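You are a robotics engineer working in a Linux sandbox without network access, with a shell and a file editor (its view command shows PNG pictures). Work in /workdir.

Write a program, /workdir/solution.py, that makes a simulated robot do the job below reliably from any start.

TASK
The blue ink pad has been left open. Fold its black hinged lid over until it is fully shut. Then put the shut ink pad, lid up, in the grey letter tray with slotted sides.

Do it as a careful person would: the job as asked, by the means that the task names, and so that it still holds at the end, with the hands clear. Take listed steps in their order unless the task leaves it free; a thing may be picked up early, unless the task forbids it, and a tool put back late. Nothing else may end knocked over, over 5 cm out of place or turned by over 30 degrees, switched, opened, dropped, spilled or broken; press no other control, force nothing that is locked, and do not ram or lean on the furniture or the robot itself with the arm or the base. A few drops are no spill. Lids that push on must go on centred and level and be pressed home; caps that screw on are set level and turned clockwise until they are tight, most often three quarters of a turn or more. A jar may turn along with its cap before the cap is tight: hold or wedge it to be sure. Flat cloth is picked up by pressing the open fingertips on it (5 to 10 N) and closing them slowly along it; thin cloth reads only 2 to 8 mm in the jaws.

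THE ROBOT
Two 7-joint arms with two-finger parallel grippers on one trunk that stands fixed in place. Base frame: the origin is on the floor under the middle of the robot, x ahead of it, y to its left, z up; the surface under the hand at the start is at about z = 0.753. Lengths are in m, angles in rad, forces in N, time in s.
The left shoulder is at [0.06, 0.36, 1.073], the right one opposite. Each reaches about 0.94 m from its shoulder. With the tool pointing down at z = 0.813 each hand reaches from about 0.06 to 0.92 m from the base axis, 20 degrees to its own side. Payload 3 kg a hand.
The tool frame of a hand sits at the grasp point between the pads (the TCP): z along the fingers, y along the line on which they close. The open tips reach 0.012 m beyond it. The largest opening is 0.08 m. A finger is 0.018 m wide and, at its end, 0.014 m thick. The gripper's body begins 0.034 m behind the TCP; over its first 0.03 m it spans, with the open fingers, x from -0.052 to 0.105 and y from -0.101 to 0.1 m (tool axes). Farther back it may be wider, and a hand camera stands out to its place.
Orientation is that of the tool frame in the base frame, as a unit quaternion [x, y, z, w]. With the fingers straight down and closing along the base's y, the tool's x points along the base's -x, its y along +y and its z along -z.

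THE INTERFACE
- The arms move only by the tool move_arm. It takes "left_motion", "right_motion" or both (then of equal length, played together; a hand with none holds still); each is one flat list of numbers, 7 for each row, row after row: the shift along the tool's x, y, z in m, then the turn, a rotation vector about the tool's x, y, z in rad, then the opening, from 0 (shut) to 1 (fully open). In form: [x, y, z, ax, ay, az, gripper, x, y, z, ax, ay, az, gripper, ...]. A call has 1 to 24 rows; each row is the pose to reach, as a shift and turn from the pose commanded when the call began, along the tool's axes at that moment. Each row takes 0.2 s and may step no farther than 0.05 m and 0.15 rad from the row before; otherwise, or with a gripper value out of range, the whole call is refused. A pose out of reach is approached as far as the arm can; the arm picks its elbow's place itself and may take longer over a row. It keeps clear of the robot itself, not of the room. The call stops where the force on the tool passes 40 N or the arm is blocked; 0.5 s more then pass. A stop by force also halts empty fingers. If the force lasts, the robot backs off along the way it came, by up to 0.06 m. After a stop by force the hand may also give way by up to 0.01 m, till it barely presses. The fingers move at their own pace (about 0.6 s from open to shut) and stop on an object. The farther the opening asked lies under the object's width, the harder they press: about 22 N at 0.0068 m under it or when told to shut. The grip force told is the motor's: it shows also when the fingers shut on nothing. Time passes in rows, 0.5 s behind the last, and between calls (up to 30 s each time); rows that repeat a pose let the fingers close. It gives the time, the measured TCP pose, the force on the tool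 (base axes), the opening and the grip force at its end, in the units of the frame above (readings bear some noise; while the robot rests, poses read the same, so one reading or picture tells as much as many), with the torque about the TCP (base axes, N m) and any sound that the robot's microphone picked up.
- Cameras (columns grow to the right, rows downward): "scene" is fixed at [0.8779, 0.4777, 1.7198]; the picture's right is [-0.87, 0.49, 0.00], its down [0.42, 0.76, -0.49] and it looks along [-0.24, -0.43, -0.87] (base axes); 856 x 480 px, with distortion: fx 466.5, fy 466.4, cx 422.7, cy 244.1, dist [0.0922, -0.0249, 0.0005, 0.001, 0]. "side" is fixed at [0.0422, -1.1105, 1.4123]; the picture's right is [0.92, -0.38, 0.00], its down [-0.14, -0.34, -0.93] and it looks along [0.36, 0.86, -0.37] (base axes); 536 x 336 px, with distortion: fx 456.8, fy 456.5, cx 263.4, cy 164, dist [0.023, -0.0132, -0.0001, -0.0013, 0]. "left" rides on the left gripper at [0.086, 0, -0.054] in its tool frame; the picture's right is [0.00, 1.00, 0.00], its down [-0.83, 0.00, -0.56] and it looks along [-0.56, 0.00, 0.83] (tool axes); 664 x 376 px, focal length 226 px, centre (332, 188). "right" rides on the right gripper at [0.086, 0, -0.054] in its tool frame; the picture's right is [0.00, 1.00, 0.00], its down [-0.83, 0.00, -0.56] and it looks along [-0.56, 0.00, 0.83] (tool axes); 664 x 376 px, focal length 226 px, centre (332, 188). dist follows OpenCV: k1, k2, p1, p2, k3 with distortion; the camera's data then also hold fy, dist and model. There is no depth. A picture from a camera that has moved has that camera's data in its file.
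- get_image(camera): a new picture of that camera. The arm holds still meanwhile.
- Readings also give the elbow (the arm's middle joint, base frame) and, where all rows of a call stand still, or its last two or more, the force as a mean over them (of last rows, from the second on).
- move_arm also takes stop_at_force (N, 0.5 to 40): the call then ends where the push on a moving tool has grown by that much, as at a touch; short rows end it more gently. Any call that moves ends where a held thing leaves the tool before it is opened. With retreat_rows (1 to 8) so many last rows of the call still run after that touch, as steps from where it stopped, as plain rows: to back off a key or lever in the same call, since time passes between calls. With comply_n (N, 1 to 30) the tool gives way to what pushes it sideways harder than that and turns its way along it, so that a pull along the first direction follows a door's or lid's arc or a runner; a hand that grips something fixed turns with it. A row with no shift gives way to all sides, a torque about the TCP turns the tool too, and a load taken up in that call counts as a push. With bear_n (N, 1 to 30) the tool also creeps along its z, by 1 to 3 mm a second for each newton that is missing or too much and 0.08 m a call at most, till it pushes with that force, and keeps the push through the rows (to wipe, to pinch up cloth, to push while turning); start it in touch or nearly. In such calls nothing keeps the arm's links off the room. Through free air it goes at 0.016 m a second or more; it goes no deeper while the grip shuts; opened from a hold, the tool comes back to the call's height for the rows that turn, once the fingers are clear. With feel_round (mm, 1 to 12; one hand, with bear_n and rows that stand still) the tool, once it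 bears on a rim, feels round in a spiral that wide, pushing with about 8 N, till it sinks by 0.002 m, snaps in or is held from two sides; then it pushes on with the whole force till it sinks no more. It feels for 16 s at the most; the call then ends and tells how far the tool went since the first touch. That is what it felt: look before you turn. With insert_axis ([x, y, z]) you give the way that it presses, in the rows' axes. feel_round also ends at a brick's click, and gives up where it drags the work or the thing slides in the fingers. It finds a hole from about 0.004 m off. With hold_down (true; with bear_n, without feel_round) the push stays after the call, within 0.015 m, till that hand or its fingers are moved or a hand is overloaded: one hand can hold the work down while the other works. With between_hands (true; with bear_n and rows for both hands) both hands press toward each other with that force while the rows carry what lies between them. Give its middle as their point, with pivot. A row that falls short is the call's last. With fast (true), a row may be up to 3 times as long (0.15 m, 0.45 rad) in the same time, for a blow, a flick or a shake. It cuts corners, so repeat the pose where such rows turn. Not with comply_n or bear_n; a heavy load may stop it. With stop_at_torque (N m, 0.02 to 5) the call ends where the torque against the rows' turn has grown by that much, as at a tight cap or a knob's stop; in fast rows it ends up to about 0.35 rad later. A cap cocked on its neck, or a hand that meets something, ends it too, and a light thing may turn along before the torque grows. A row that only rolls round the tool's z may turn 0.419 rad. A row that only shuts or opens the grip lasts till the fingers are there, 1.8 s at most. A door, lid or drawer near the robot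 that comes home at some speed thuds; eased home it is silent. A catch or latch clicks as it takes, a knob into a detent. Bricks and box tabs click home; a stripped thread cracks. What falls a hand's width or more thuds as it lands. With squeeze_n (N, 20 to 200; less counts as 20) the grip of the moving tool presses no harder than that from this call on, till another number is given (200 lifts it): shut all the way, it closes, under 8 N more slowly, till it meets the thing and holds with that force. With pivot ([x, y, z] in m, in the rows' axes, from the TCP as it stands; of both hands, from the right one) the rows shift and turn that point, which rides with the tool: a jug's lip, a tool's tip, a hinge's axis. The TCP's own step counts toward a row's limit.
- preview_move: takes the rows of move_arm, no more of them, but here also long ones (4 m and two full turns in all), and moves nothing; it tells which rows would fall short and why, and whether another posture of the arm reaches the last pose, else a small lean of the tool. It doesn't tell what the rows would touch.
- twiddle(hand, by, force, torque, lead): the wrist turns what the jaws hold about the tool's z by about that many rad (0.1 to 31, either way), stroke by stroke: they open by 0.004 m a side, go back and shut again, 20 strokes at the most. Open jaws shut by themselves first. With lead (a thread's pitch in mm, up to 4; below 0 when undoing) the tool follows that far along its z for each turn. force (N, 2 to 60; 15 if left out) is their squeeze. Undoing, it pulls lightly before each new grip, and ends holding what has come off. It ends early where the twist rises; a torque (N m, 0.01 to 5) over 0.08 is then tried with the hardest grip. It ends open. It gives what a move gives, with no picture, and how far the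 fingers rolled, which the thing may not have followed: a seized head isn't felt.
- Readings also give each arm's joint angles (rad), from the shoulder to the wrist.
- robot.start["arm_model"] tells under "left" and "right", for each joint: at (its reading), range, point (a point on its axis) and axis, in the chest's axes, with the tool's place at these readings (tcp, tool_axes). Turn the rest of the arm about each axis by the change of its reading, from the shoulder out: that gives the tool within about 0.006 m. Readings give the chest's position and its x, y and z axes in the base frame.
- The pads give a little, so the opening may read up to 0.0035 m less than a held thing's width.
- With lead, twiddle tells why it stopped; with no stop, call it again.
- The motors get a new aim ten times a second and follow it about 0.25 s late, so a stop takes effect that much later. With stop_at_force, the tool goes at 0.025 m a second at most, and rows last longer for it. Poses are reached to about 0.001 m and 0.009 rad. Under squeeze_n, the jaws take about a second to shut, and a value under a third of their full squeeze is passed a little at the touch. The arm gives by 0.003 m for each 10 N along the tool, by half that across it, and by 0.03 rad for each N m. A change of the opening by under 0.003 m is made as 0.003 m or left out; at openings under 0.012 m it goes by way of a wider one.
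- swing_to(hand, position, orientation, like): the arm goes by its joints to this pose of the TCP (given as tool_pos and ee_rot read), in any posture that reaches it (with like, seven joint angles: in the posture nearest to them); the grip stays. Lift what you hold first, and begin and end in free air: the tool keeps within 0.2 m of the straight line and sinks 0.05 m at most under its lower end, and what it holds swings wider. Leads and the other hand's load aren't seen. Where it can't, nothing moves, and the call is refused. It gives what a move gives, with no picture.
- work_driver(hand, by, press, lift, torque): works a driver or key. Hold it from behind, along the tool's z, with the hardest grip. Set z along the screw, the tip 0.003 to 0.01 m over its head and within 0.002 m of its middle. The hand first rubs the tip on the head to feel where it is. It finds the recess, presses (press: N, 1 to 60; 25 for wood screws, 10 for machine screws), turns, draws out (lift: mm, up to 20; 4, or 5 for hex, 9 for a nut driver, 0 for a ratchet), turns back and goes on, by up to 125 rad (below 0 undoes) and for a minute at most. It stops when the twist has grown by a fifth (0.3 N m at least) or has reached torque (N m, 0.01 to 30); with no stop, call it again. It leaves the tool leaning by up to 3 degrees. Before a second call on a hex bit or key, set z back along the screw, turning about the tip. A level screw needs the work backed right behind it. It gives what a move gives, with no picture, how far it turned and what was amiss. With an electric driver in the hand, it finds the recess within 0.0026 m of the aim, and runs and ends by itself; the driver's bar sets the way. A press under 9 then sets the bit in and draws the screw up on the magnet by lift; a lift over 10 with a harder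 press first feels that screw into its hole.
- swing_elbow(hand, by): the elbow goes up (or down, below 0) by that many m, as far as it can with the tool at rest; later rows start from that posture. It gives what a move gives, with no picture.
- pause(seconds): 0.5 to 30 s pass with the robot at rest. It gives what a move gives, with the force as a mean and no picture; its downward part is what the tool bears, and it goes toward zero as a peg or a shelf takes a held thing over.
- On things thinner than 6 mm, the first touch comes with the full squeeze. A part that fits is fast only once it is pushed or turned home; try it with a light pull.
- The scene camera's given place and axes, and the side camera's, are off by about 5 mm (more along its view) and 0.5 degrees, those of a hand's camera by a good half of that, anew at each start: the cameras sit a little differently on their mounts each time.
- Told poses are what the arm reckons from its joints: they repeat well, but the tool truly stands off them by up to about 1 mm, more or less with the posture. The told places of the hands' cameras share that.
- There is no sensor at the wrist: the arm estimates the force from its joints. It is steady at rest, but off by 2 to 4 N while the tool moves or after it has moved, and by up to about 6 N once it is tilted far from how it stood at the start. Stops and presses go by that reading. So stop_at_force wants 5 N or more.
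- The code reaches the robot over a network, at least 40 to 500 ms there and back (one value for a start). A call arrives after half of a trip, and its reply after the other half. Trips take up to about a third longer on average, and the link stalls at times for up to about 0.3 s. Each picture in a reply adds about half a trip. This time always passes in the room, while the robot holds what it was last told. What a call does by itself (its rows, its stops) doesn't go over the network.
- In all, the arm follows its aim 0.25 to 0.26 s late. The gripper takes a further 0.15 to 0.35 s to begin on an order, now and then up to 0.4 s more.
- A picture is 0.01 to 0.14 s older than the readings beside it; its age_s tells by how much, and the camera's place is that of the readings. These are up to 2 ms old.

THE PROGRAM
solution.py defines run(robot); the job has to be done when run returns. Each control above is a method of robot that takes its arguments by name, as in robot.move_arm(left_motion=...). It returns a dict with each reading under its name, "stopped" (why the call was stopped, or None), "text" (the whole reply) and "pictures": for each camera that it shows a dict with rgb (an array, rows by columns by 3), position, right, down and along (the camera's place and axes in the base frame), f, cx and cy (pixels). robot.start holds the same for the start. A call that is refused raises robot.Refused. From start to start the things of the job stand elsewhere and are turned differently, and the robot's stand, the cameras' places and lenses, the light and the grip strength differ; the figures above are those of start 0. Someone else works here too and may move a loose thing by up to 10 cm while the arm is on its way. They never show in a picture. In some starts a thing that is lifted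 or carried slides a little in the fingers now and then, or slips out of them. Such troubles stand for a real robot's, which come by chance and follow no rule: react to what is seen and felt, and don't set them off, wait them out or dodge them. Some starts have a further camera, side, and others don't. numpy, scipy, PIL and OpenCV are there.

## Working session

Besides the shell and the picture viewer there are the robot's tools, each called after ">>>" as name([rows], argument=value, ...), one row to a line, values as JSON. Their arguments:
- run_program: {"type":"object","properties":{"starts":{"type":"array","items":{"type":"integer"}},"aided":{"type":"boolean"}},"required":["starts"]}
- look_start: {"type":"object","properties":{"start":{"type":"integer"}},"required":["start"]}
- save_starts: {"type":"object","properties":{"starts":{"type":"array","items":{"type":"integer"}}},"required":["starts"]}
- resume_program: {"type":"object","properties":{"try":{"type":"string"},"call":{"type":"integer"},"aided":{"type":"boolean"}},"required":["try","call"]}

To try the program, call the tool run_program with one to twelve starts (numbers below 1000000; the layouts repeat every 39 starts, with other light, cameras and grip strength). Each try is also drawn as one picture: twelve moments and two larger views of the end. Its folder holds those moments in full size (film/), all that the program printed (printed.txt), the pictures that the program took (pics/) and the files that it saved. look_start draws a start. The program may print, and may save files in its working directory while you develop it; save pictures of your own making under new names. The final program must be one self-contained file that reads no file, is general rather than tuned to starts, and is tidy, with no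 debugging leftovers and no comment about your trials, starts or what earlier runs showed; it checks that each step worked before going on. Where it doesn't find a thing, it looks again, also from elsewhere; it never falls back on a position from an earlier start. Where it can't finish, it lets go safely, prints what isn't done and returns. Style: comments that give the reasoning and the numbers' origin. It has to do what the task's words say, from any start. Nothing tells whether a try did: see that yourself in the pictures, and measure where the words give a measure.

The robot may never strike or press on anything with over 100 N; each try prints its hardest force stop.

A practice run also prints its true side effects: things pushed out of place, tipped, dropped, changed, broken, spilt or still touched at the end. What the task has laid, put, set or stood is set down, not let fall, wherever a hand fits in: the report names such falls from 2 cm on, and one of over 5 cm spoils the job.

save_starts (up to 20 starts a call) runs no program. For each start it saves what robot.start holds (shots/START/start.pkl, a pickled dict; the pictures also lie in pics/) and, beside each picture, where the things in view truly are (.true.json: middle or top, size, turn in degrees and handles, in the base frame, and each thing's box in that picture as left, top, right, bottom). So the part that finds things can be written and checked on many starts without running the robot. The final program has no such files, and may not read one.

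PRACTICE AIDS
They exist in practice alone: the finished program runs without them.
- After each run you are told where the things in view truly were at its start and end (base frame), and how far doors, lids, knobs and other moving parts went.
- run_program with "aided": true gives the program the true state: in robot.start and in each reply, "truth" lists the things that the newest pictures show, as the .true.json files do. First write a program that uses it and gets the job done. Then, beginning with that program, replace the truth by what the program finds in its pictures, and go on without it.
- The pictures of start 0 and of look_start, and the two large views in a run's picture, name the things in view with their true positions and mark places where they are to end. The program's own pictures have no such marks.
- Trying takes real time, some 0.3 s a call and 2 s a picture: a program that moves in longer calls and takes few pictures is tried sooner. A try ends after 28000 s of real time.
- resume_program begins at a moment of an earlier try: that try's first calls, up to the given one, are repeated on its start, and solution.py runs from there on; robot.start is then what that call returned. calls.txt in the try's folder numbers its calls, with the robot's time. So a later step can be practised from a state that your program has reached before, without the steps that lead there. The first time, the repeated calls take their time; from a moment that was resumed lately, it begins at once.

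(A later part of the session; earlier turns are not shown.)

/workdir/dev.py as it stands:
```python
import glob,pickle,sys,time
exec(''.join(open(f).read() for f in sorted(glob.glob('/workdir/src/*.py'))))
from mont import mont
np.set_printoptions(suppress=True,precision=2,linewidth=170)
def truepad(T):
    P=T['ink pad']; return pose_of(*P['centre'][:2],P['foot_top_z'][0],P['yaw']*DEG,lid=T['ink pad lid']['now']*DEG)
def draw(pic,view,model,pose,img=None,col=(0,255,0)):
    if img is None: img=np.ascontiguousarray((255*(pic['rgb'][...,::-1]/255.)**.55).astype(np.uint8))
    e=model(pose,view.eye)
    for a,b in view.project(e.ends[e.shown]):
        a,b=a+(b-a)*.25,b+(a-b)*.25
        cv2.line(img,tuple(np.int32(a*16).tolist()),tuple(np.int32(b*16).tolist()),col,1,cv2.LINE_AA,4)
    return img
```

```bash
cd /workdir && cat src/d_arm.py
```

```text
# ---------------------------------------------------------------------------
# The arms
# ---------------------------------------------------------------------------

# A hand's pose is (x, y, z, yaw, tilt). The jaws always close level. Yaw is the
# bearing of the tool's x, the camera's side; tilt swings the fingers from straight
# down towards that side, which lifts the camera.
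TILT = 4

TIP = 0.012                             # the fingertips reach this far beyond the TCP
FINGER_HALF = 0.009
JAWS = 0.08
PUSHING = 0.02                          # jaws together, but not squeezing each other
CAMERA = np.array([0.086, 0.0, -0.0545])

# The hand as boxes in the tool's frame, each from corner to corner: the open fingers,
# the body, a block on its back, the camera and the wrist.
HAND_BOXES = np.array([[(-0.010, -0.062, -0.034), (0.010, 0.062, 0.012)],
                       [(-0.031, -0.102, -0.110), (0.031, 0.102, -0.034)],
                       [(-0.053, -0.020, -0.085), (0.000, 0.020, -0.045)],
                       [(0.000, -0.030, -0.100), (0.125, 0.030, -0.040)],
                       [(-0.050, -0.050, -0.210), (0.050, 0.050, -0.110)]])

# From the arm model: the wrist's centre lies this far behind and beside the TCP,
# and gets at most 0.719 m from the shoulder.
WRIST_BEHIND, WRIST_BESIDE = 0.207, 0.088
EASY_REACH, FULL_REACH = 0.70, 0.715

# The TCP's height over the desk on the way. The tallest things there are 0.1 m high.
TRAVEL_HEIGHT = 0.14


class Setback(Exception):
    """A step did not work; look again and go on from what is seen."""


class Stuck(Exception):
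    """The job cannot be finished."""


def hand_at(point, yaw, tilt):
    return np.r_[point[:3], yaw, tilt]


def raised(hand, by):
    return hand + (0, 0, by, 0, 0)


def alike(hand, other, slack):
    """Whether two poses differ by less than slack, at the TCP and 0.15 m from it."""
    return max(np.linalg.norm(hand[:3] - other[:3]), 0.15 * np.linalg.norm(wrap(hand[3:] - other[3:]))) < slack


def tool_axes(hand):
    ahead, tilt = heading(hand[YAW]), hand[TILT]
    x = ahead * np.cos(tilt) + UP * np.sin(tilt)
    z = ahead * np.sin(tilt) - UP * np.cos(tilt)
    return np.column_stack([x, np.cross(z, x), z])


def clearance(hand, points, boxes=HAND_BOXES):
    """How far the hand in this pose stays from the points; below 0 if it meets one."""
    local = ((points - hand[:3]) @ tool_axes(hand)).T[..., None]
    return np.maximum(boxes[:, 0].T[:, None] - local, local - boxes[:, 1].T[:, None]).max(0).min(initial=1)


class Arm:
    def __init__(self, robot, name):
        self.robot, self.name = robot, name
        self.side = 1 if name == "left" else -1
        self.shoulder = np.add(robot.start["chest position"],
                               robot.start["arm_model"][name]["point"][0])
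        self.jaws = 1.0
        self.clicked = False
        self.finger_views, self.mount_error = [], np.zeros(3)
        self.take(robot.start)

    def take(self, reply):
        tcp = np.array(reply[f"{self.name}_tool_pos"])
        self.axes = Rotation.from_quat(reply[f"{self.name}_ee_rot"]).as_matrix()
        self.hand = self.unwound(hand_at(tcp, bearing(self.axes[:, 1]) + np.pi / 2,
                                         np.arctan2(self.axes[2, 0], -self.axes[2, 2])))
        self.opening = reply[f"{self.name}_opening"]
        self.force = np.array(reply[f"{self.name}_contact_force"])
        self.clicked |= any(line.startswith("heard") and "click" in line
                            for line in reply["text"].splitlines())

    def holds_pad(self):
        """The soft tips make the opening read up to 0.0035 m under the true width."""
        return self.jaws == 0 and abs(self.opening - PAD_SIZE[1]) < 0.005

    def roll(self, hand):
        """About how far the last joint is from mid-range, where the camera faces the
        shoulder less 45 degrees. It goes 2.86 rad either way."""
        return wrap(hand[YAW] - bearing(self.shoulder - hand[:3]) + self.side * np.pi / 4)

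    def unwound(self, hand):
        """The same pose with the yaw counted so that turning to it avoids the joint's stop."""
        middle = bearing(hand[:3] - self.shoulder) + np.pi - self.side * np.pi / 4
        return hand_at(hand, middle + self.roll(hand), hand[TILT])

    def stretch(self, hand):
        """The distance from shoulder to wrist that this pose needs."""
        z = tool_axes(hand)[:, 2]
        back = self.shoulder - hand[:3] + WRIST_BEHIND * z
        return np.hypot(back @ z, np.linalg.norm(back - (back @ z) * z) - WRIST_BESIDE)

    def strain(self, *hands):
        """0 for poses at ease, 1 to 5 near the joints' limits, inf beyond them."""
        worst = 0.0
        for hand in hands:
            stretch, roll = self.stretch(hand), abs(self.roll(hand)) / 2.5
            if not 0.27 < stretch < FULL_REACH or roll > 1:
                return np.inf
            worst = max(worst, ((stretch - 0.5) / 0.2) ** 2 + 3 * ramp(stretch, EASY_REACH, FULL_REACH) + roll ** 4)
        return worst

    def send(self, rows, **options):
        flat = [float(value) for row in rows for value in (*row, self.jaws)]
        reply = self.robot.move_arm(**{f"{self.name}_motion": flat}, **options)
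        self.take(reply)
        return not reply["stopped"]

    def drawn_in(self, hand):
        """The pose, shifted towards the shoulder by as much as it would overstretch the arm."""
        excess = max(self.stretch(hand) - FULL_REACH, 0)
        return hand + (*excess * heading(bearing(self.shoulder - hand[:3])), 0, 0)

    def move(self, *hands, step=0.035, **options):
        """Go through these poses by at most step a row. False if stopped on the way."""
        path, last = [], self.hand
        for hand in map(self.unwound, hands):
            change = hand - last
            count = np.ceil(max(np.linalg.norm(change[:3]) / step, np.linalg.norm(change[3:]) / 0.13, 1))
            # A turn between two poses in reach can lead through some that are not.
            path += map(self.drawn_in, np.linspace(last, hand, int(count) + 1)[1:])
            last = hand
        loaded = self.holds_pad()
        # A call takes 24 rows; a further one starts with the last pose again, in case the arm fell short.
        for first in range(0, len(path), 23):
            part = path[max(first - 1, 0):first + 23]
            if first and not alike(part[0], self.hand, 0.02):
                return False
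            rows = [np.r_[(hand[:3] - self.hand[:3]) @ self.axes,
                          Rotation.from_matrix(self.axes.T @ tool_axes(hand)).as_rotvec()] for hand in part]
            if not self.send(rows, **options) or (loaded and not self.holds_pad()):
                return False
        return True

    def creep(self, hand, force):
        """Move at 4 mm/s, so that the arm's lag adds little to the force. True at a touch."""
        return not self.move(hand, step=0.0008, stop_at_force=force)

    def set_jaws(self, jaws):
        self.jaws = jaws
        self.send(np.zeros((2, 6)), squeeze_n=45)

    def is_at(self, hand):
        return alike(hand, self.hand, 0.006)

    def travel(self, hand, height):
        """Go to a pose by way of this height, with the jaws empty."""
        over = [raised(h, max(height - h[Z], 0)) for h in (self.hand, hand)]
        if not self.move(*over) or not self.is_at(over[1]):
            # A straight line can run a joint into its stop where another posture gets there.
            self.take(self.robot.swing_to(
                hand=self.name, position=over[1][:3].tolist(),
                orientation=Rotation.from_matrix(tool_axes(hand)).as_quat().tolist()))
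        if not self.is_at(hand) and not (self.move(hand, step=0.02) and self.is_at(hand)):
            raise Setback(f"the {self.name} hand did not get where it was sent")

    def look(self, picture=None):
        """A view from the hand. Its camera sits some millimetres off its told place, more
        than the jaws have to spare round the pad; the open fingers show by how much."""
        view = View(picture or self.robot.get_image(camera=self.name)["pictures"][self.name])
        tcp = view.eye - self.axes @ CAMERA
        if self.opening > JAWS - 0.001 and len(self.finger_views) < 4:
            # Several pictures are fitted at once, as light and background can mislead in one.
            riding = copy(view)
            riding.eye, riding.axes, riding.clear = CAMERA, view.axes @ self.axes, view.clear.copy()
            self.finger_views.append(riding)
            self.mount_error = best_of(
                fit(self.finger_views, finger_model, pose_of(*guess), pose_of(0.005, 0.005, 0.005))
                for guess in product((-0.004, 0.004), repeat=3))[0][:3]
        view.eye = view.eye + self.axes @ self.mount_error
        fingers = [((0, side * (self.opening / 2 + out), z), half) for side in (-1, 1)
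                   for out, z, half in ((0.008, 0.002, (0.01, 0.007, 0.011)),
                                        (0.017, -0.025, (0.012, 0.013, 0.018)))]
        view.hide([Box(tcp + self.axes @ at, self.axes, np.array(half)) for at, half in fingers])
        return view
```

```bash
cd /workdir && sed -n 1,330p src/e_job.py
```

```text
# ---------------------------------------------------------------------------
# The job
# ---------------------------------------------------------------------------

# A way to hold the pad by its long sides: the hand's tilt, and how far the fingers are
# from the pad's middle towards the camera's side.
Hold = namedtuple("Hold", "tilt ahead")

# A tilt of 33 degrees reaches 0.08 m farther than fingers straight down, which the tray
# needs; it also lifts the camera over the tray's walls and points it straight down.
# The other holds are for a pad in a tight place; beyond them the hand meets pad or desk.
BEST_HOLD, FARTHEST_HOLD = Hold(33 * DEG, 0.0), Hold(40 * DEG, 0.0)
TILTS = np.array([-11, 0, 11, 22, 28, 33, 40]) * DEG
HOLDS = [Hold(*hold) for hold in product(TILTS, np.linspace(-0.04, 0.04, 17))]

# A true outline scores 0.4 to 0.8; wood grain and shadows stay under 0.25, but the
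# open pad or the tray, whose models have many edges, can score 0.37 in a wrong pose.
# Where all four sides are asked for, shadows stay under 0.2.
ALL_ROUND, FOUND, SURELY_FOUND = 0.25, 0.3, 0.4

# The part of the desk that the arms reach, as a circle.
WORK_MIDDLE, WORK_RADIUS = (0.65, 0.0), 0.55

# A close view is searched this far round its middle; the grid's views leave no gap between them.
# Its far corners are left out, as the room's wall may be there.
CLOSE_RADIUS = 0.16
SEARCH_GRID = [place for place in product((0.38, 0.58, 0.78), (-0.22, 0.0, 0.22, -0.44, 0.44))
               if np.hypot(*place) < 0.85]

# Heights over a grip pose: the fingertips 0.01 m over the lid, and the pad's underside
# clear of the stamp and the tray's rim even when it has slid down in the fingers.
HOVER, CARRY = SHUT_TOP + 0.009, 0.095

# The pad's way keeps half the hand's width and a margin from the stamp.
STAMP_BERTH = 0.125

# Three rounds of looking and acting do the job when nothing goes wrong; each slip costs another.
ROUNDS = 30

# One way of doing a step: the arm, poses that it goes through, a cost, and the step's own details.
Option = namedtuple("Option", "arm hands cost details", defaults=(0, None))


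def is_leaning(pad):
    """Half on the pad of slips it slopes by 6 degrees, which counts as flat."""
    return axes_of(pad)[2, 2] < np.cos(12 * DEG)


def room_in_tray(tray, pad):
    """The least gap between the pad and the tray's walls; below 0 if it is not inside."""
    corners = np.array(list(product((-0.5, 0.5), repeat=2))) * PAD_SIZE @ axes_of(pad)[:, :2].T
    local = (pad[:3] + corners - tray[:3]) @ axes_of(tray)
    return np.min(TRAY_SIZE / 2 - TRAY_WALL - abs(local[:, :2]))


def tray_points(tray):
    """Points on the tray's walls. The one farthest from the robot may have the room's
    wall right behind it, so it is taken as tall."""
    corners = np.array([(-1, -1), (1, -1), (1, 1), (-1, 1), (-1, -1)]) * (TRAY_SIZE - TRAY_WALL) / 2
    corners = tray[:3] + corners @ axes_of(tray)[:, :2].T
    heights = [TRAY_LIP, TRAY_RIM, TRAY_RIM, TRAY_RIM]
    heights[np.argmax((corners[:-1] + corners[1:])[:, :2] @ tray[:2])] = 0.2
    return np.concatenate([np.linspace(a, b, 30) + z * UP for a, b, top in zip(corners, corners[1:], heights)
                           for z in np.arange(top, 0, -0.02)])


def stamp_points(stamp):
    """Points on a cone round the stamp, since its turn is not known for sure."""
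    levels = np.linspace((STAMP_BLOCK[0] / 2, STAMP_BLOCK[2]), (KNOB_RADIUS, KNOB_HEIGHT + KNOB_RADIUS), 4)
    return np.array([stamp[:3] + radius * heading(angle) + z * UP
                     for radius, z in levels for angle in np.arange(12) * np.pi / 6])


def lid_pusher(pad, angle, turn, aside, overlap=0.012):
    """The pose of upright, shut fingers that push the lid, at this angle, from behind.
    While it leans back, its edge rides on their side; past upright, their tips ride on
    its back. Either way they reach past the edge by the overlap. The hand is turned
    against the pad by turn, and shifted along the hinge by aside."""
    along, outward = np.array([(0, -np.cos(angle), np.sin(angle)), (0, np.sin(angle), np.cos(angle))])
    tips = HINGE + LID_LENGTH * along + LID_DEPTH * outward - overlap * (UP if angle > np.pi / 2 else along)
    tcp = (aside, tips[Y] + FINGER_HALF, max(tips[Z], 0.004) + TIP)
    return hand_at(pad[:3] + axes_of(pad) @ tcp, pad[YAW] + turn, 0)


def grip_on(pad, hold):
    """The hand's pose for this hold, with the camera towards the pad's x and the
    fingertips' lowest corner 1.5 mm over the pad's underside."""
    axes, slant = axes_of(pad), hold.tilt + pad[PITCH]
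    height = TIP * np.cos(slant) + FINGER_HALF * abs(np.sin(slant)) + 0.0015
    return hand_at(pad[:3] + axes @ (hold.ahead, 0, height), bearing(axes[:, 1]) - np.pi / 2, hold.tilt)


def levelled(pad, hold):
    """The hold once the pad is turned level, or as near to that as the hand may tilt."""
    return hold._replace(tilt=np.clip(hold.tilt + pad[PITCH], TILTS[0], TILTS[-1]))


class Job:
    def __init__(self, robot):
        self.robot = robot
        self.arms = [Arm(robot, "left"), Arm(robot, "right")]
        self.desk = DESK_GUESS
        self.pad = self.tray = self.stamp = None
        self.hint = None            # where to look for the pad first
        self.false_alarms = 0
        self.tried = []             # hand poses chosen since a step last worked
        self.landings = []          # where the pad lay after falling into the tray
        self.tray_in_doubt = False
        self.tray_rechecked = False     # seen again from close by, with the hand empty
        self.latched = False
        self.set_down = False       # the pad was last let go lying flat, not lost on the way
        pictures = robot.start["pictures"]
        self.first_views = [View(pictures["scene"]), *(arm.look(pictures[arm.name]) for arm in self.arms)]
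        self.side_views = [View(pictures["side"])] if "side" in pictures else []

    def scene(self):
        return View(self.robot.get_image(camera="scene")["pictures"]["scene"])

    def on_desk(self, place):
        return np.r_[place[:2], self.desk]

    def obstacles(self):
        """Points on the things that the hand has to keep clear of, as far as they are known."""
        things = ((self.tray, tray_points), (self.stamp, stamp_points))
        return np.concatenate([np.zeros((0, 3))] + [points(pose) for pose, points in things if pose is not None])

    # -- Choosing and moving a hand ------------------------------------------

    def ranked(self, options):
        """The options that are in reach and clear of things, the best first. Changing arms
        takes time, under 0.02 m of room is a risk, and what went wrong more than once is
        likely to do so again; all three count as a strain."""
        obstacles, rated = self.obstacles(), []
        for option in options:
            arm, hands, cost, _ = option
            tries = sum(arm is other and alike(hand, hands[0], 0.012) for other, hand in self.tried)
            cost += arm.strain(*hands) + 1.5 * (arm is not self.arm) + tries * (tries - 1)
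            if np.isfinite(cost):
                room = min(clearance(hand, obstacles) for hand in hands)
                if room > TRAY_WALL:
                    rated.append((cost + 6 * ramp(room, 0.02, 0), option))
        return [option for _, option in sorted(rated, key=lambda pair: pair[0])]

    def choose(self, options):
        """Take the best option, and clear the other arm away for it."""
        for option in self.ranked(options):
            self.arm = option.arm
            self.tried.append((option.arm, option.hands[0]))
            self.make_room(option.hands[0])
            return option
        raise Setback("neither hand gets to the place")

    def make_room(self, place):
        """Fold the idle arm up, swung outwards till it is two hands' widths from place."""
        idle = self.arms[self.arm is self.arms[0]]
        for swing in idle.side * np.arange(0, 80, 15) * DEG:
            rest = hand_at(idle.shoulder + 0.33 * heading(swing) + 0.08 * UP, swing + np.pi, 0)
            if apart(rest, place) > 0.45:
                break
        if idle.hand[Z] < rest[Z] - 0.02 or apart(idle.hand, place) < min(apart(rest, place), 0.45) - 0.04:
            idle.travel(rest, self.desk + TRAVEL_HEIGHT + 0.04)

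    def look_at(self, place, distance=0.25):
        """A view of a place on the desk from above."""
        place = self.on_desk(place)
        sight = np.array([-0.375, 0.0, 0.927])      # tool axes: mid-picture, above the fingers
        options = []
        for arm, tilt, turn in product(self.arms, (15 * DEG, 33 * DEG), np.arange(-4, 4) * np.pi / 4):
            hand = hand_at(place, arm.hand[YAW] + turn, tilt)
            hand[:3] -= tool_axes(hand) @ (CAMERA + distance * sight)
            options.append(Option(arm, [hand], np.linalg.norm((arm.unwound(hand) - arm.hand)[3:])))
        arm, (hand,), *_ = self.choose(options)
        arm.jaws = 1.0
        arm.travel(hand, self.desk + TRAVEL_HEIGHT)
        return arm.look()

    def views_over(self, places, distance=0.25):
        """(place, view) for the given places, then for a grid over the whole work area."""
        visited = []
        for place in chain(places, SEARCH_GRID):
            if all(apart(place, other) > 0.04 for other in visited):
                visited.append(place)
                try:
                    yield self.on_desk(place), self.look_at(place, distance)
                except Setback:
                    continue

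    # -- Finding things ------------------------------------------------------

    def find_tray(self):
        """The scene camera is too coarsely placed to set the pad down by; it only
        helps to pick the tray out."""
        fits = search_tray(self.first_views, self.on_desk(WORK_MIDDLE), WORK_RADIUS)
        tray, score = best_of(fits[1:])
        if score > SURELY_FOUND:
            self.tray = tray
        else:
            self.seek_tray([best_of(fits)[0]] if fits else [])

    def seek_tray(self, places):
        for place, view in self.views_over(places, 0.33):
            tray, score = best_of(search_tray([view], place, 0.25))
            if score > SURELY_FOUND:
                self.tray = tray
                return
        raise Stuck("the letter tray was not found")

    def confirm_tray(self, view):
        """Refine the tray's pose by a close view. False if it is not seen there."""
        tray, score = fit_tray(view, self.tray, 0.012)
        if score < 0.5:             # a fit that is off by one slot scores up to 0.47
            tray, score = best_of([(tray, score + 0.05), *search_tray([view], self.on_desk(self.tray), 0.12)])
        if score > SURELY_FOUND:
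            self.tray = tray
            return True
        # Too few of its edges may be in sight to place it by; then it will do if those have not moved.
        return fit([view], tray_model, self.tray, pose_of(0.005, 0.005, 0.003, DEG))[1] > 0.45

    def find_stamp(self, view):
        """Look for it on the way from pad to tray; if it is elsewhere it does not matter."""
        stamp, score = search_stamp([*self.first_views, view], self.on_desk((self.pad + self.tray) / 2), 0.25)
        if score > FOUND and apart(stamp, self.pad) > PAD_SIZE[1]:
            self.stamp = stamp

    def pad_places(self):
        """Likely places of the pad, the cheapest to come by first."""
        if self.pad is None:
            views, faces = self.first_views + self.side_views, [FELT_FACE]
        else:
            yield self.hint
            views = [self.arm.look(), self.scene()]
            faces = [LID_FACE, FELT_FACE] if self.latched else [FELT_FACE, LID_FACE]
        for face in faces:
            yield from find_rectangles(views, pose_of(*WORK_MIDDLE, self.desk), WORK_RADIUS, 0.004, face, 3)

    def pad_in_view(self, view, place):
        """The pad's pose if it seems to lie near place, however its lid stands (else None),
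        and whether that is sure."""
        opened, open_score = search_open_pad(view, place, CLOSE_RADIUS)
        pad, score = search_shut_pad(view, place, CLOSE_RADIUS)
        # The inside of an open lid looks much like a shut pad, so the felt counts for more.
        if open_score > max(SURELY_FOUND, 0.75 * score):
            return opened, True
        if self.pad is None:            # it starts open
            return opened, False
        leaning, leaning_score = None, 0.0
        if self.latched and not self.set_down and apart(place, self.tray) < 0.3:
            # It may have fallen on the tray's wall. With two more angles free any fit gains
            # a little, and one to the tray's own edges and shadows can score 0.45.
            leaning, leaning_score = search_leaning_pad(view, place, self.tray)
            if leaning_score > max(score + 0.04, 0.5) and is_leaning(leaning):
                return leaning, True
        if score > ALL_ROUND:
            # The outline does not show the hinge's side; it is where it was last seen.
            pad[YAW] = self.pad[YAW] + wrap(pad[YAW] - self.pad[YAW], np.pi)
            return pad, True
        if not self.latched:
            # A lid that stands ajar hides most of the felt.
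            ajar, score = fit_open_pad(view, pose_of(*self.pad[:LID], 35 * DEG),
                                       pose_of(0.008, 0.008, 0.005, 5 * DEG, lid=15 * DEG))
            if score > SURELY_FOUND:
                return ajar, True
        return leaning if leaning_score > FOUND else None, False

    def find_pad(self):
        """Look till the pad is found, and return the view that shows it."""
        for place, view in self.views_over(self.pad_places()):
            pad, sure = self.pad_in_view(view, place)
            if pad is not None and (not sure or apart(pad, place) > 0.08):
                # Off the picture's middle the fingers hide too much; look from right above it.
                place, view = next(self.views_over([pad]), (place, view))
                pad, sure = self.pad_in_view(view, place)
            if not sure:
                continue
            if self.pad is None:
                self.desk = pad[Z]
            elif apart(pad, self.pad) > 0.008:
                self.false_alarms = 0
            self.pad = self.hint = pad
            self.latched &= pad[LID] == 0
            return view
        raise Stuck("the ink pad was not found")

    def confirm_pad(self, slack):
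        """Check from where the hand is that nobody has moved the pad, and refine its pose."""
        view = self.arm.look()
        lean = 4 * DEG * is_leaning(self.pad)
        spread = pose_of(slack / 2, slack / 2, 0.004, 3 * DEG, lean, lean)
        if self.pad[LID] > 0:
            pad, score = fit_open_pad(view, self.pad, spread + pose_of(lid=slack / 2 / LID_LENGTH))
        else:
            pad, score = fit_shut_pad(view, self.pad, spread)
        if score > FOUND and apart(pad, self.pad) < slack:
            self.pad = self.hint = pad
        elif self.false_alarms < 2:
            # After two alarms with the pad found unmoved, it is the view that is poor.
            self.false_alarms += 1
            raise Setback("the ink pad is not where it was")

    def pad_in_tray(self):
        return not is_leaning(self.pad) and room_in_tray(self.tray, self.pad) > -0.01

    # -- Shutting the lid ----------------------------------------------------

    def pushes(self):
        """(arm, turn, aside, cost) for each way of pushing the lid. The fingers push with
        a flat flank; the camera's is better, as the pad stays in sight. Off the middle
        they could spin the pad, so that is only for getting past something beside it."""
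        for arm, turn, aside in product(self.arms, (-np.pi / 2, np.pi / 2), (0.0, -0.03, 0.03)):
            yield arm, turn, aside, (turn > 0) + 3 * (aside != 0)

    def fold_lid(self):
        pad, options = self.pad, []
        back = heading(pad[YAW] + np.pi / 2)
        upright = np.pi / 2
        for arm, *push, cost in self.pushes():
            behind = lid_pusher(pad, max(pad[LID], upright), *push, 0.02)
            behind[:3] += 0.018 * back
            # A trailing camera has to be tipped up to see the lid from above it.
            above = hand_at(np.r_[behind[:2], pad[Z] + TRAVEL_HEIGHT], behind[YAW], (push[0] > 0) * 20 * DEG)
            sweep = [lid_pusher(pad, angle * DEG, *push) for angle in (25, 0)]
            options.append(Option(arm, [above, behind, *sweep], cost, push))
        arm, (above, behind, *_), _, push = self.choose(options)

        arm.jaws = PUSHING
        arm.travel(above, self.desk + TRAVEL_HEIGHT)
        self.confirm_pad(0.008)
        if not arm.move(behind, step=0.004, stop_at_force=8) and arm.hand[Z] > behind[Z] + 0.008:
            raise Setback("the fingers met something behind the lid")
```

```bash
cd /workdir && sed -n 331,800p src/e_job.py
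```

```text
        if pad[LID] > upright:
            # The edge sticks to the rubber, so a level push would only shove the light pad
            # along. The fingers climb more than the edge has to, and lift it by friction.
            arm.move(lid_pusher(pad, pad[LID], *push, 0.02), lid_pusher(pad, upright, *push, 0.009),
                     step=0.008)
            self.pad = pad + pose_of(*-0.004 * back, lid=upright + 4 * DEG - pad[LID])
            self.confirm_pad(0.014)

        # The catch begins to resist at 3 degrees; the last 18 are left to a slow touch.
        arm.clicked = False
        arm.move(*(lid_pusher(self.pad, angle, *push) for angle in np.linspace(82, 18, 9) * DEG),
                 step=0.012, stop_at_force=10)
        shut = lid_pusher(self.pad, 0, *push)
        if apart(arm.hand, shut) > 0.015:
            raise Setback("the lid resisted on the way")
        self.press_home(shut)

    def press_lid(self):
        """For a lid that lies down but is not known to have clicked shut."""
        arm, (shut,), *_ = self.choose(Option(arm, [lid_pusher(self.pad, 0, *push)], cost)
                                       for arm, *push, cost in self.pushes())
        arm.jaws, arm.clicked = PUSHING, False
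        arm.travel(raised(shut, 0.025), self.desk + TRAVEL_HEIGHT)
        self.press_home(shut)

    def press_home(self, shut):
        """Press near the free edge, harder and harder, till the catch takes (25 N at most).
        The arm gives by 0.3 mm for each newton, and the lid's height is good to 0.01 m."""
        arm = self.arm
        for force in (6, 12, 20, 28):
            touched = arm.creep(raised(shut, -0.01 - 0.0003 * force), force)
            if arm.clicked:
                break
            if not touched:
                raise Setback("the fingers missed the lid")
        # A lid that bears the whole press lying flat, with no click, was home already.
        self.latched = arm.clicked or abs(arm.hand[Z] - shut[Z]) < 0.006

    # -- Where to grip the pad and where to put it -----------------------------

    def grips(self):
        """Options for gripping the pad, with the pad counted from the matching end and the hold."""
        for pad in (self.pad, turned_round(self.pad)):
            lid = pad[:3] + np.linspace((-0.055, 0, SHUT_TOP), (0.055, 0, SHUT_TOP), 12) @ axes_of(pad).T
            for hold in HOLDS:
                grip = grip_on(pad, hold)
                # Level jaws cannot span a pad that leans sideways.
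                if abs(pad[ROLL]) > 20 * DEG or clearance(grip, lid, HAND_BOXES[1:]) < 0.002:
                    continue
                # A hold near the middle is the surest, and one that needs little turning the quickest.
                cost = 4 * abs(hold.tilt + pad[PITCH] - BEST_HOLD.tilt) + 60 * abs(hold.ahead)
                for arm in self.arms:
                    turn = abs(wrap(grip[YAW] - bearing(self.tray[:3] - arm.shoulder)))
                    yield Option(arm, [grip, raised(grip, CARRY)], cost + 0.5 * turn, (pad, hold))

    def tray_spot(self, arm, hold):
        """The hand's pose to set the pad down in the tray clear of its walls (or None), and
        its ease from 0 to 3. Room is worth less the more there is, and nothing beyond 0.03 m.
        The tray's ends are used only if the reach calls for it, since one of them is open."""
        tray, obstacles, spots = self.tray, self.obstacles(), []
        axes = axes_of(tray)
        for yaw in tray[YAW] + np.arange(4) * np.pi / 2:
            offset = grip_on(pose_of(yaw=yaw), hold)
            for x, y in product(np.linspace(-0.06, 0.06, 41), np.linspace(-0.12, 0.12, 13)):
                place = tray[:3] + axes @ (x, y, TRAY_FLOOR)
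                hand = offset + (*place, 0, 0)
                strain = arm.strain(hand, raised(hand, CARRY))
                if np.isfinite(strain):
                    room = min(clearance(hand, obstacles), room_in_tray(tray, pose_of(*place, yaw)))
                    # A pad that fell into the tray is given a new place, not left where it landed.
                    new = all(apart(place, landing) > PAD_SIZE[0] / 2 for landing in self.landings)
                    if room > TRAY_WALL:
                        spots.append((hand, 1 + new + np.sqrt(ramp(room, 0, 0.03)) - 0.1 * strain - 30 * y ** 2))
        return best_of(spots)

    def desk_spot(self, hold, taker):
        """The hand's pose to leave the pad on a bare place of the desk, turned so that
        the taker, which reaches the tray, can get the best hold of it there."""
        cells = level_grid(self.on_desk(self.pad), 0.45, 0.004)
        local = (cells - self.pad[:3]) @ axes_of(self.pad)
        bare = np.all(abs(local[..., :2]) < PAD_SIZE / 2 + 0.015, -1)
        for view in (*self.first_views, self.arm.look(), self.scene()):
            bare |= bare_desk(view, cells)
        # Pad and open fingers cover a square of 0.15 m.
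        clutter = ndimage.uniform_filter(1.0 - bare, 38, mode="constant", cval=1)
        obstacles, spots = self.obstacles(), []
        for place, cluttered in zip(cells[::5, ::5].reshape(-1, 3), clutter[::5, ::5].ravel()):
            pad = pose_of(*place, bearing(place - taker.shoulder))
            taken = grip_on(pad, BEST_HOLD)
            if cluttered > 0.5 or taker.stretch(taken) > EASY_REACH - 0.03 or clearance(taken, obstacles) < 0.03:
                continue
            for given in (grip_on(pad, hold), grip_on(turned_round(pad), hold)):
                strain = self.arm.strain(given, raised(given, CARRY)) + taker.strain(taken)
                if np.isfinite(strain) and clearance(given, obstacles) > 0.03:
                    spots.append((given, -3 * cluttered - apart(place, self.pad) - 0.03 * strain))
        return best_of(spots)[0]

    def plan_move(self, ease):
        """Choose a grip and where to go with it: into the tray if any grip gets there, else
        to the desk for a new hold. Ease tells how well each arm reaches into the tray.
        Returns (pad, hold, spot, whether that is in the tray), or None."""
        options = self.ranked(one._replace(cost=one.cost - 8 * ease[one.arm]) for one in self.grips())
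        for option in options:
            if ease[option.arm]:
                spot, _ = self.tray_spot(option.arm, levelled(*option.details))
                if spot is not None:
                    return *self.choose([option]).details, spot, True
        for option in self.ranked(self.grips())[:3]:
            spot = self.desk_spot(levelled(*self.choose([option]).details), max(ease, key=ease.get))
            if spot is not None:
                return *option.details, spot, False
        return None

    # -- Moving the pad ------------------------------------------------------

    def pick_up(self, hold):
        """Grip and lift the pad. Returns the pose in which it was gripped."""
        arm = self.arm
        hover = HOVER / max(np.cos(self.pad[PITCH]), 0.5)
        arm.jaws = 1.0
        arm.travel(raised(grip_on(self.pad, hold), hover), self.desk + TRAVEL_HEIGHT)
        # The jaws have 4 mm to spare on each side, so aim by a look from right above the lid.
        self.confirm_pad(0.01)
        grip = grip_on(self.pad, hold)
        arm.move(raised(grip, hover - 0.005), step=0.005)
        if not arm.move(grip, step=0.0012, stop_at_force=6):
            # Half of the pad's side is enough to hold it by, should a tip land on the slips.
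            if arm.hand[Z] > grip[Z] + SHUT_TOP / 2:
                raise Setback("a finger came down on something")
            arm.move(raised(arm.hand, 0.001))
        arm.set_jaws(0.0)
        if not arm.holds_pad():
            raise Setback("the jaws did not close on the ink pad")
        self.tried, self.set_down = [], False
        self.carry(raised(grip, CARRY), step=0.02)
        return grip

    def carry(self, *hands, **options):
        """Move with the pad. False if stopped by a touch."""
        free = self.arm.move(*hands, **options)
        self.hint = self.arm.hand
        if not self.arm.holds_pad():
            raise Setback("the ink pad slipped out of the fingers")
        return free

    def carry_over(self, spot):
        """Take the lifted pad to above a spot. It is turned before it comes near the tray,
        so that it crosses the wall squarely, and it goes round the stamp, not over it."""
        start = self.arm.hand
        end = raised(spot, max(CARRY, start[Z] - spot[Z]))
        way = np.linspace(start[:3], end[:3], 50)
        via = way[np.argmax(np.r_[apart(way[1:].T, self.tray) < 0.3, True])]
        if self.stamp is not None:
            gaps = apart(way.T, self.stamp)
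            if gaps.min() < min(STAMP_BERTH, gaps[0], gaps[-1]):
                via = way[np.argmin(gaps)]
                via += (STAMP_BERTH - gaps.min()) * heading(bearing(via - self.stamp[:3]))
        self.make_room(spot)
        if not self.carry(hand_at(via, *end[3:]), end, step=0.03) or not alike(end, self.arm.hand, 0.012):
            raise Setback("the hand did not get to where the ink pad is to go")

    def put_down(self, spot):
        """Lower the pad till it rests, and only then let go."""
        arm = self.arm
        self.carry(raised(spot, SHUT_TOP + 0.003), step=0.005, stop_at_force=7)
        # An early stop is either noise in the force or a pad that has slid or swivelled in
        # the fingers. A firmer push gets past the first and lays the second flat.
        for force in (5, 9, 13):
            touched = not self.carry(raised(spot, -0.008), step=0.001, stop_at_force=force)
            if not touched or arm.hand[Z] < spot[Z] + 0.005:
                break
        if arm.hand[Z] > spot[Z] + SHUT_TOP:
            raise Setback("something is in the way of setting the ink pad down")
        arm.set_jaws(1.0)
        arm.move(raised(arm.hand, HOVER), step=0.008)

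    def put_in_tray(self, hold, spot):
        arm = self.arm
        for _ in range(3):
            self.carry_over(spot)
            view = arm.look()
            # The pad hides part of the view; the margins allow for its having slid.
            under = arm.hand[:3] - grip_on(pose_of(yaw=spot[YAW]), hold)[:3]
            held = shut_box(pose_of(*under, spot[YAW]))
            view.hide([held._replace(half=held.half + (0.008, 0.003, 0.003))])
            # Some holds hide too much of the tray; then a look with the hand empty has to do.
            spot = self.tray_spot(arm, hold)[0] if self.confirm_tray(view) or self.tray_rechecked else None
            if spot is None:
                self.tray_in_doubt = True
                raise Setback("the letter tray is not where it was")
            if apart(spot, arm.hand) < 0.03:
                break
        self.carry(raised(spot, TRAY_RIM + 0.01), step=0.015)
        self.put_down(spot)

    def drag_pad(self):
        """No grip fits the pad where it lies: put the fingertips on its lid, draw it clear
        and turn it square to the tray. Their rubber holds better than its underside does."""
        pad, across = self.pad, axes_of(self.tray)[:, 0]
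        if self.pad_in_tray():
            shift = across * np.clip((self.tray[:3] - pad[:3]) @ across, -0.06, 0.06)
        else:
            obstacles = self.obstacles()
            shift = 0.06 * heading(bearing(pad[:3] - obstacles[np.argmin(apart(obstacles.T, pad))]))
        turn = wrap(self.tray[YAW] - pad[YAW], np.pi)
        lid = pad[:3] + SHUT_TOP * axes_of(pad)[:, 2]
        options = []
        for arm, yaw, tilt, off_middle, shifted, turned in product(
                self.arms, np.arange(24) * 15 * DEG, np.arange(0, 56, 8) * DEG, (0, 1), (1, 0.5), (1, 0.6, 0.3)):
            start = grip_on(pose_of(*lid + off_middle * shift / 3, yaw), Hold(tilt, 0))
            end = start + (*shifted * shift, turned * turn, 0)
            options.append(Option(arm, [start, (start + end) / 2, end], 2 * off_middle - 3 * shifted - 10 * turned))
        if not self.ranked(options):
            raise Stuck("neither hand gets at the ink pad")
        arm, (start, _, end), *_ = self.choose(options)
        arm.jaws = 0.75             # as wide as still puts both tips on the lid
        arm.travel(raised(start, 0.02), self.desk + TRAVEL_HEIGHT)
        arm.creep(raised(start, -0.008), 5)
        arm.move(raised(end, arm.hand[Z] - end[Z]), step=0.005, bear_n=7)
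        self.hint = arm.hand
        self.clear_hand()

    def move_pad(self):
        if self.pad_in_tray():
            self.landings.append(self.pad)
        ease = {arm: self.tray_spot(arm, FARTHEST_HOLD)[1] for arm in self.arms}
        if self.tray_in_doubt or not any(ease.values()):
            self.seek_tray([self.tray])
            self.tray_in_doubt, self.tray_rechecked = False, True
            if not any(self.tray_spot(arm, FARTHEST_HOLD)[1] for arm in self.arms):
                raise Stuck("neither arm reaches into the letter tray")
            return
        plan = self.plan_move(ease)
        if plan is None:
            self.drag_pad()
            return
        self.pad, hold, spot, in_tray = plan
        grip = self.pick_up(hold)
        try:
            if in_tray:
                self.put_in_tray(levelled(plan[0], hold), spot)
            else:
                self.carry_over(spot)
                self.put_down(spot)
            self.set_down = True
        finally:
            if self.arm.holds_pad():
                # Whatever went wrong, the place it came from is known to take it.
                self.carry(raised(self.arm.hand, grip[Z] + CARRY - self.arm.hand[Z]), step=0.02)
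                self.carry_over(grip)
                self.put_down(grip)

    # -- The whole -----------------------------------------------------------

    def next_step(self):
        """Look at the pad and do what it needs next. True once it needs nothing."""
        view = self.find_pad()
        if self.tray is None:
            self.find_tray()
            self.find_stamp(view)
        elif apart(self.pad, self.tray) < 0.3:
            self.tray_rechecked |= self.confirm_tray(view)
        if self.pad[LID] > 0:
            self.fold_lid()
        elif not self.latched:
            self.press_lid()
        elif self.set_down and self.pad_in_tray():
            return True
        else:
            self.move_pad()
        self.false_alarms, self.tried = 0, []
        return False

    def clear_hand(self):
        """Let go, though not in the air, and lift the hand straight out of the work."""
        arm = self.arm
        if arm.holds_pad():
            arm.move(raised(arm.hand, self.desk - arm.hand[Z]), step=0.002, stop_at_force=7)
        if arm.jaws == 0:
            arm.set_jaws(1.0)
        arm.move(raised(arm.hand, max(self.desk + TRAVEL_HEIGHT - arm.hand[Z], 0)), step=0.02)

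    def work(self):
        for _ in range(ROUNDS):
            try:
                if self.next_step():
                    return
            except (Setback, self.robot.Refused) as trouble:
                print(f"Looking again: {trouble}.")
                self.clear_hand()
        raise Stuck("too many steps went wrong")


def run(robot):
    job = Job(robot)
    try:
        job.work()
        print("Done: the ink pad is shut and set down in the letter tray.")
    except Stuck as reason:
        job.clear_hand()
        undone = "the ink pad is not set down in the tray"
        print(f"Not done: {'' if job.latched else 'the lid is not shut and '}{undone}; {reason}.")
```

```bash
cd /workdir && ls runs | tail -20; cat runs/020_start100*/out.txt | head -60; cat inject.py; cat devwrap.py; cat lg.sh
```

```text
016_start26
016_start27
017_start40
017_start42
017_start45
017_start55
017_start58
017_start60
017_start62
017_start64
017_start65
017_start66
020_start100
020_start103
020_start133
020_start81
020_start86
020_start88
020_start93
020_start97
1 6.1 move_ r [0.2263, -0.6455, 1.1531] F [-0.9, 0.3, -1.3] 0.0799 q [-0.567, -0.789, -0.36, 2.512, -0.26, 1.398, 0.265] []
2 9.1 move_ l [0.4002, -0.1753, 0.9227] F [0.4, 1.5, -1.7] 0.0799 q [0.677, 0.527, 0.318, 1.731, 0.063, 1.058, 0.934] []
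3 PIC 0 left TRUE [0.367, -0.178] z0.755 y3.0 t0 lid125.2
   * search_open_pad pad_in_view [('(0.3675 -0.1776 0.7529 2.7 0.0 0.0 127.7)', 0.63)]
   * search_shut_pad pad_in_view [('(0.3613 -0.1041 0.7503 3.4 0.0 0.0 0.0)', 0.36)]
   * search_tray find_tray [('(0.8581 0.2091 0.7591 189.3 0.0 0.0 0.0)', 0.57), ('(0.8494 0.2138 0.7547 189.3 0.0 0.0 0.0)', 0.66), ('(0.8462 0.2135 0.7558 189.6 0.0 0.0 0.0)', 0.63)]
   * search_stamp find_stamp [('(0.5358 0.1686 0.7529 91.1 0.0 0.0 0.0)', 0.57)]
>> fold_lid
4 22.8 move_ l [0.3628, -0.0637, 0.8936] F [0.8, -1.2, -2.1] 0.002 q [0.565, 0.363, 0.457, 2.073, -0.372, 1.084, -0.279] []
5 PIC 1 left TRUE [0.367, -0.178] z0.755 y3.0 t0 lid125.2
   * fit_open_pad confirm_pad [('(0.3655 -0.1798 0.7543 3.0 0.0 0.0 126.1)', 0.66)]
6 28.2 move_ l [0.362, -0.063, 0.8066] F [1.7, 1.1, -0.8] 0.002 q [0.487, 0.449, 0.419, 2.306, -0.419, 0.452, -0.274] []
7 30.9 move_ l [0.3653, -0.1247, 0.839] F [-0.3, 2.1, -2.9] 0.002 q [0.538, 0.489, 0.461, 2.122, -0.368, 0.609, -0.264] []
8 PIC 2 left TRUE [0.367, -0.183] z0.755 y3.0 t0 lid92.4
   * fit_open_pad confirm_pad [('(0.3674 -0.1826 0.7518 2.5 0.0 0.0 92.0)', 0.76)]
9 35.1 move_ l [0.3684, -0.1922, 0.7992] F [1.1, 0.9, -0.7] 0.002 q [0.672, 0.705, 0.405, 1.864, -0.426, 0.658, -0.19] []
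10 39.4 move_ l [0.3685, -0.1943, 0.7887] F [0.4, 0.0, -0.2] 0.0021 q [0.681, 0.733, 0.394, 1.85, -0.438, 0.646, -0.192] ['stopped in row 18 (left hand): the force on the tool changed by as muc']
11 42.4 move_ l [0.3682, -0.1937, 0.7854] F [0.8, -0.3, 0.4] 0.002 q [0.682, 0.737, 0.391, 1.85, -0.44, 0.642, -0.19] ['heard: click', 'stopped in row 12 (left hand): the force on the tool changed by as muc']
12 44.5 move_ l [0.3681, -0.2214, 0.9254] F [-1.4, 0.9, -1.8] 0.0799 q [0.777, 0.675, 0.436, 1.491, -0.38, 1.302, -0.215] []
13 PIC 3 left TRUE [0.367, -0.183] z0.755 y3.0 t0 lid-0.0
   * search_open_pad pad_in_view [('(0.2117 -0.2362 0.7506 269.7 0.0 0.0 79.1)', 0.47)]
   * search_shut_pad pad_in_view [('(0.3679 -0.1829 0.7569 2.9 0.0 0.0 0.0)', 0.46)]
14 48.0 move_ l [0.2506, -0.2615, 0.9257] F [-0.6, 0.2, -2.7] 0.0799 q [0.607, 0.859, 0.939, 1.491, -0.691, 1.426, 0.136] []
15 48.9 move_ l [0.2502, -0.2615, 0.9262] F [-0.9, 2.2, -1.3] 0.0799 q [0.607, 0.859, 0.939, 1.491, -0.689, 1.426, 0.136] []
16 50.6 move_ l [0.3686, -0.2208, 0.9256] F [-1.2, 0.7, -3.1] 0.0799 q [0.456, 0.857, 0.909, 1.466, -0.716, 1.428, -0.047] []
17 PIC 4 left TRUE [0.367, -0.183] z0.755 y3.0 t0 lid-0.0
   * search_open_pad pad_in_view [('None', 0.0)]
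   * search_shut_pad pad_in_view [('(0.3679 -0.1838 0.7557 2.4 0.0 0.0 0.0)', 0.53)]
>> plan_move
<< plan left tilt 33 ahead 0.00 (0.8523 0.2143 0.7752 9.3 33.0) True
>> pick_up
18 55.7 move_ l [0.3689, -0.1839, 0.893] F [-0.5, -0.8, -2.7] 0.0799 q [0.298, 0.674, 0.958, 1.986, -1.4, 1.063, -1.051] []
19 57.4 move_ l [0.3672, -0.1843, 0.798] F [0.0, 1.0, -2.0] 0.0799 q [0.405, 0.855, 0.822, 1.93, -1.573, 1.035, -0.918] []
20 PIC 5 left TRUE [0.367, -0.183] z0.755 y3.0 t0 lid-0.0
   * fit_shut_pad confirm_pad [('(0.3670 -0.1833 0.7547 2.5 0.0 0.0 0.0)', 0.57)]
21 58.8 move_ l [0.3673, -0.1828, 0.7932] F [0.5, -0.7, -0.9] 0.0799 q [0.41, 0.862, 0.815, 1.929, -1.576, 1.037, -0.906] []
22 63.3 move_ l [0.3663, -0.183, 0.7707] F [-0.1, -0.1, -1.4] 0.0799 q [0.438, 0.906, 0.782, 1.904, -1.606, 1.028, -0.895] []
23 65.2 move_ l [0.3668, -0.1828, 0.7709] F [-0.4, -0.2, -2.6] 0.0718 q [0.433, 0.906, 0.784, 1.906, -1.604, 1.023, -0.897] []
24 66.9 move_ l [0.3674, -0.1828, 0.8661] F [-0.2, -1.3, -4.8] 0.0718 q [0.333, 0.716, 0.913, 1.983, -1.447, 1.049, -1.005] []
>> put_in_tray
!! put_in_tray TypeError("_inj.<locals>.car() got an unexpected keyword argument 'step'")
25 67.8 move_ l [0.3671, -0.1831, 0.866] F [0.1, -1.5, -4.4] 0.0718 q [0.335, 0.716, 0.913, 1.983, -1.449, 1.049, -1.004] []
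26 68.9 move_ l [0.3664, -0.1837, 0.8662] F [-1.3, -0.3, -3.2] 0.0718 q [0.337, 0.719, 0.913, 1.976, -1.436, 1.054, -1.011] []
>> put_down
27 72.5 move_ l [0.367, -0.1836, 0.7926] F [0.5, 0.5, -2.2] 0.0718 q [0.412, 0.866, 0.813, 1.923, -1.573, 1.035, -0.915] []
28 78.1 move_ l [0.3677, -0.1837, 0.7711] F [-1.4, -0.2, -0.7] 0.0718 q [0.436, 0.906, 0.782, 1.901, -1.602, 1.025, -0.894] ['stopped in row 23 (left hand): the force on the tool changed by as muc']
29 79.5 move_ l [0.3676, -0.1836, 0.7711] F [-1.5, -1.2, -1.5] 0.0799 q [0.436, 0.904, 0.78, 1.906, -1.611, 1.018, -0.883] []
30 81.0 move_ l [0.3677, -0.1829, 0.7972] F [0.4, 0.9, -3.9] 0.0799 q [0.417, 0.846, 0.808, 1.932, -1.564, 1.028, -0.923] []
END TRUE [0.369, -0.184] z0.755 y3.0 t0 lid-0.0

# ---- dev only: let go on purpose near the tray's wall, to test the recovery
ROUNDS=22
DROPS=2; DRANGE=(-0.07,0.09)
_co=Job.carry_over
def _inj(s,spot):
    if not hasattr(s,'rng'): s.rng=np.random.default_rng(int(abs(s.robot.start['left_tool_pos'][0])*1e4)+SEED); s.nd=0
    A=axes_of(s.tray); lx=lambda h:((h[:3]-s.tray[:3])@A)[0]
    if s.nd>=DROPS or abs(lx(spot))>0.12 or abs(lx(s.arm.hand))<0.13:
        if s.nd>=DROPS or abs(lx(spot))>0.12: return _co(s,spot)
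        h=raised(spot,CARRY); h[:3]+=A[:,0]*(0.25-lx(spot))+A[:,1]*0.08; s.carry(h)
    s.nd+=1; d=s.rng.uniform(*DRANGE); arm=s.arm; oc=s.carry
    def car(via,end,**kw):
        os=arm.send
        def send(rows,**o):
            flat=[]; j=0.
            for r in rows:
                if j==0 and abs(lx(arm.hand[:3]+arm.axes@r[:3]))-0.125<d: j=1.
                flat+=[*map(float,r),j]
                if sum(flat[6::7])>=2: break
            arm.jaws=j; rep=arm.robot.move_arm(**{arm.name+'_motion':flat}); arm.take(rep); return True
        arm.send=send
        try: return oc(via,end,**kw)
        finally: del arm.send
    s.carry=car
    try: _co(s,spot)
    finally: del s.carry
Job.carry_over=_inj
SEED=2

# ---- development logging
import pickle as _pk, traceback as _tb
_run=run
def run(robot):
    f=open('out.txt','w'); LOG=[]; T={}; G=globals(); cur={}
    def P(*a): print(*a,file=f,flush=True)
    def fp(p): return 'None' if p is None else '(%.4f %.4f %.4f '%tuple(p[:3])+' '.join('%.1f'%(x/DEG) for x in p[3:])+')'
    def upd(r):
        for t in r.get('truth',[]) or []:
            if not (t['name']=='letter tray' and 'top' not in t): T[t['name']]=t
    def ts():
        if 'ink pad' not in T: return ''
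        p=T['ink pad']; return f"TRUE {p['centre'][:2]} z{p['foot_top_z'][0]} y{p['yaw']} t{p['tilt']} lid{T.get('ink pad lid',{}).get('now')}"
    class Rb:
        Refused=robot.Refused; start=robot.start
        def __getattr__(s,n):
            def call(**k):
                r=getattr(robot,n)(**k); upd(r); cur['n']=cur.get('n',0)+1
                if n=='get_image':
                    c=k['camera']; a=cur.get('last',robot.start)
                    LOG.append(dict(n=cur['n'],cam=c,pic=r['pictures'][c],truth=dict(T),by=[x.name for x in _tb.extract_stack()][-6:-1],tool=(np.array(a[c+'_tool_pos']),Rotation.from_quat(a[c+'_ee_rot']).as_matrix(),a[c+'_opening']) if c in('left','right') else None))
                    P(cur['n'],'PIC',len(LOG)-1,c,ts())
                elif 'time' in r:
                    cur['last']=r; h=k.get('hand') or ('left' if 'left_motion' in k else 'right')
                    P(cur['n'],r['time'],n[:5],h[0],r[h+'_tool_pos'],'F',r[h+'_contact_force'],r[h+'_opening'],'q',r[h+'_joint angles'],[x[:70] for x in r['text'].split('chest axes')[1].split('\n')[1:]])
                return r
            return call
    def spy(name):
        o=G[name]
        def w(*a,**k):
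            r=o(*a,**k); by=_tb.extract_stack()[-2].name
            if by not in('<genexpr>','try_shut_pad'): P('   *',name,by,[(fp(p),round(float(s),2)) for p,s in (r if isinstance(r,list) else [r])])
            return r
        G[name]=w
    for n in ('search_open_pad','search_shut_pad','search_leaning_pad','search_stamp','search_tray','fit_open_pad','fit_shut_pad','fit_tray'): spy(n)
    def spym(name):
        o=getattr(Job,name)
        def w(s,*a,**k):
            P('>>',name)
            try: r=o(s,*a,**k)
            except Exception as e: P('!!',name,repr(e)[:150]); raise
            if name=='plan_move' and r: P('<< plan',s.arm.name,'tilt %.0f ahead %.2f'%(r[1].tilt/DEG,r[1].ahead),fp(r[2]),r[3])
            return r
        setattr(Job,name,w)
    for n in ('fold_lid','press_lid','pick_up','put_down','put_in_tray','desk_spot','plan_move','drag_pad'):
        if hasattr(Job,n): spym(n)
    upd(robot.start)
    try: _run(Rb())
    finally: _pk.dump((robot.start,LOG),open('log.pkl','wb')); P('END',ts())
#!/bin/bash
# lg.sh run from to : compact log
sed -n "${2:-1},${3:-999}p" /workdir/runs/$1/out.txt | sed -E "s/ q \[[^]]*\]//; s/ \[\]$//; s/ 0\.0 0\.0 0\.0\)/)/g; s/ 0\.0 0\.0 / /g; s/move_ //; s/[(]'[(]/(/g; s/[)]', /) /g; s/stopped in row ([0-9]+) \([a-z ]*\): the/STOP\1/" | cut -c1-150
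```

```bash
cd /workdir && cat show.py; python3 -W ignore show.py a 020_start100:3,4
```

```text
from dev import *
# show.py out run:idx ...   draws true pad outline
ims=[]
for a in sys.argv[2:]:
    r,ii=a.split(':'); st,L=pickle.load(open(glob.glob(f'runs/{r}/log.pkl')[0],'rb'))
    for i in ii.split(','):
        e=L[int(i)]; v=View(e['pic'])
        img=np.ascontiguousarray((255*(e['pic']['rgb'][...,::-1]/255.)**.6).astype(np.uint8))
        img=cv2.resize(img,(664,376))
        cv2.putText(img,f'{r} {i}',(5,20),0,0.6,(0,0,255),2); ims.append(img)
while len(ims)%2: ims.append(ims[0]*0)
cv2.imwrite('v/'+sys.argv[1]+'.png',np.vstack([np.hstack(ims[i:i+2]) for i in range(0,len(ims),2)]))
```

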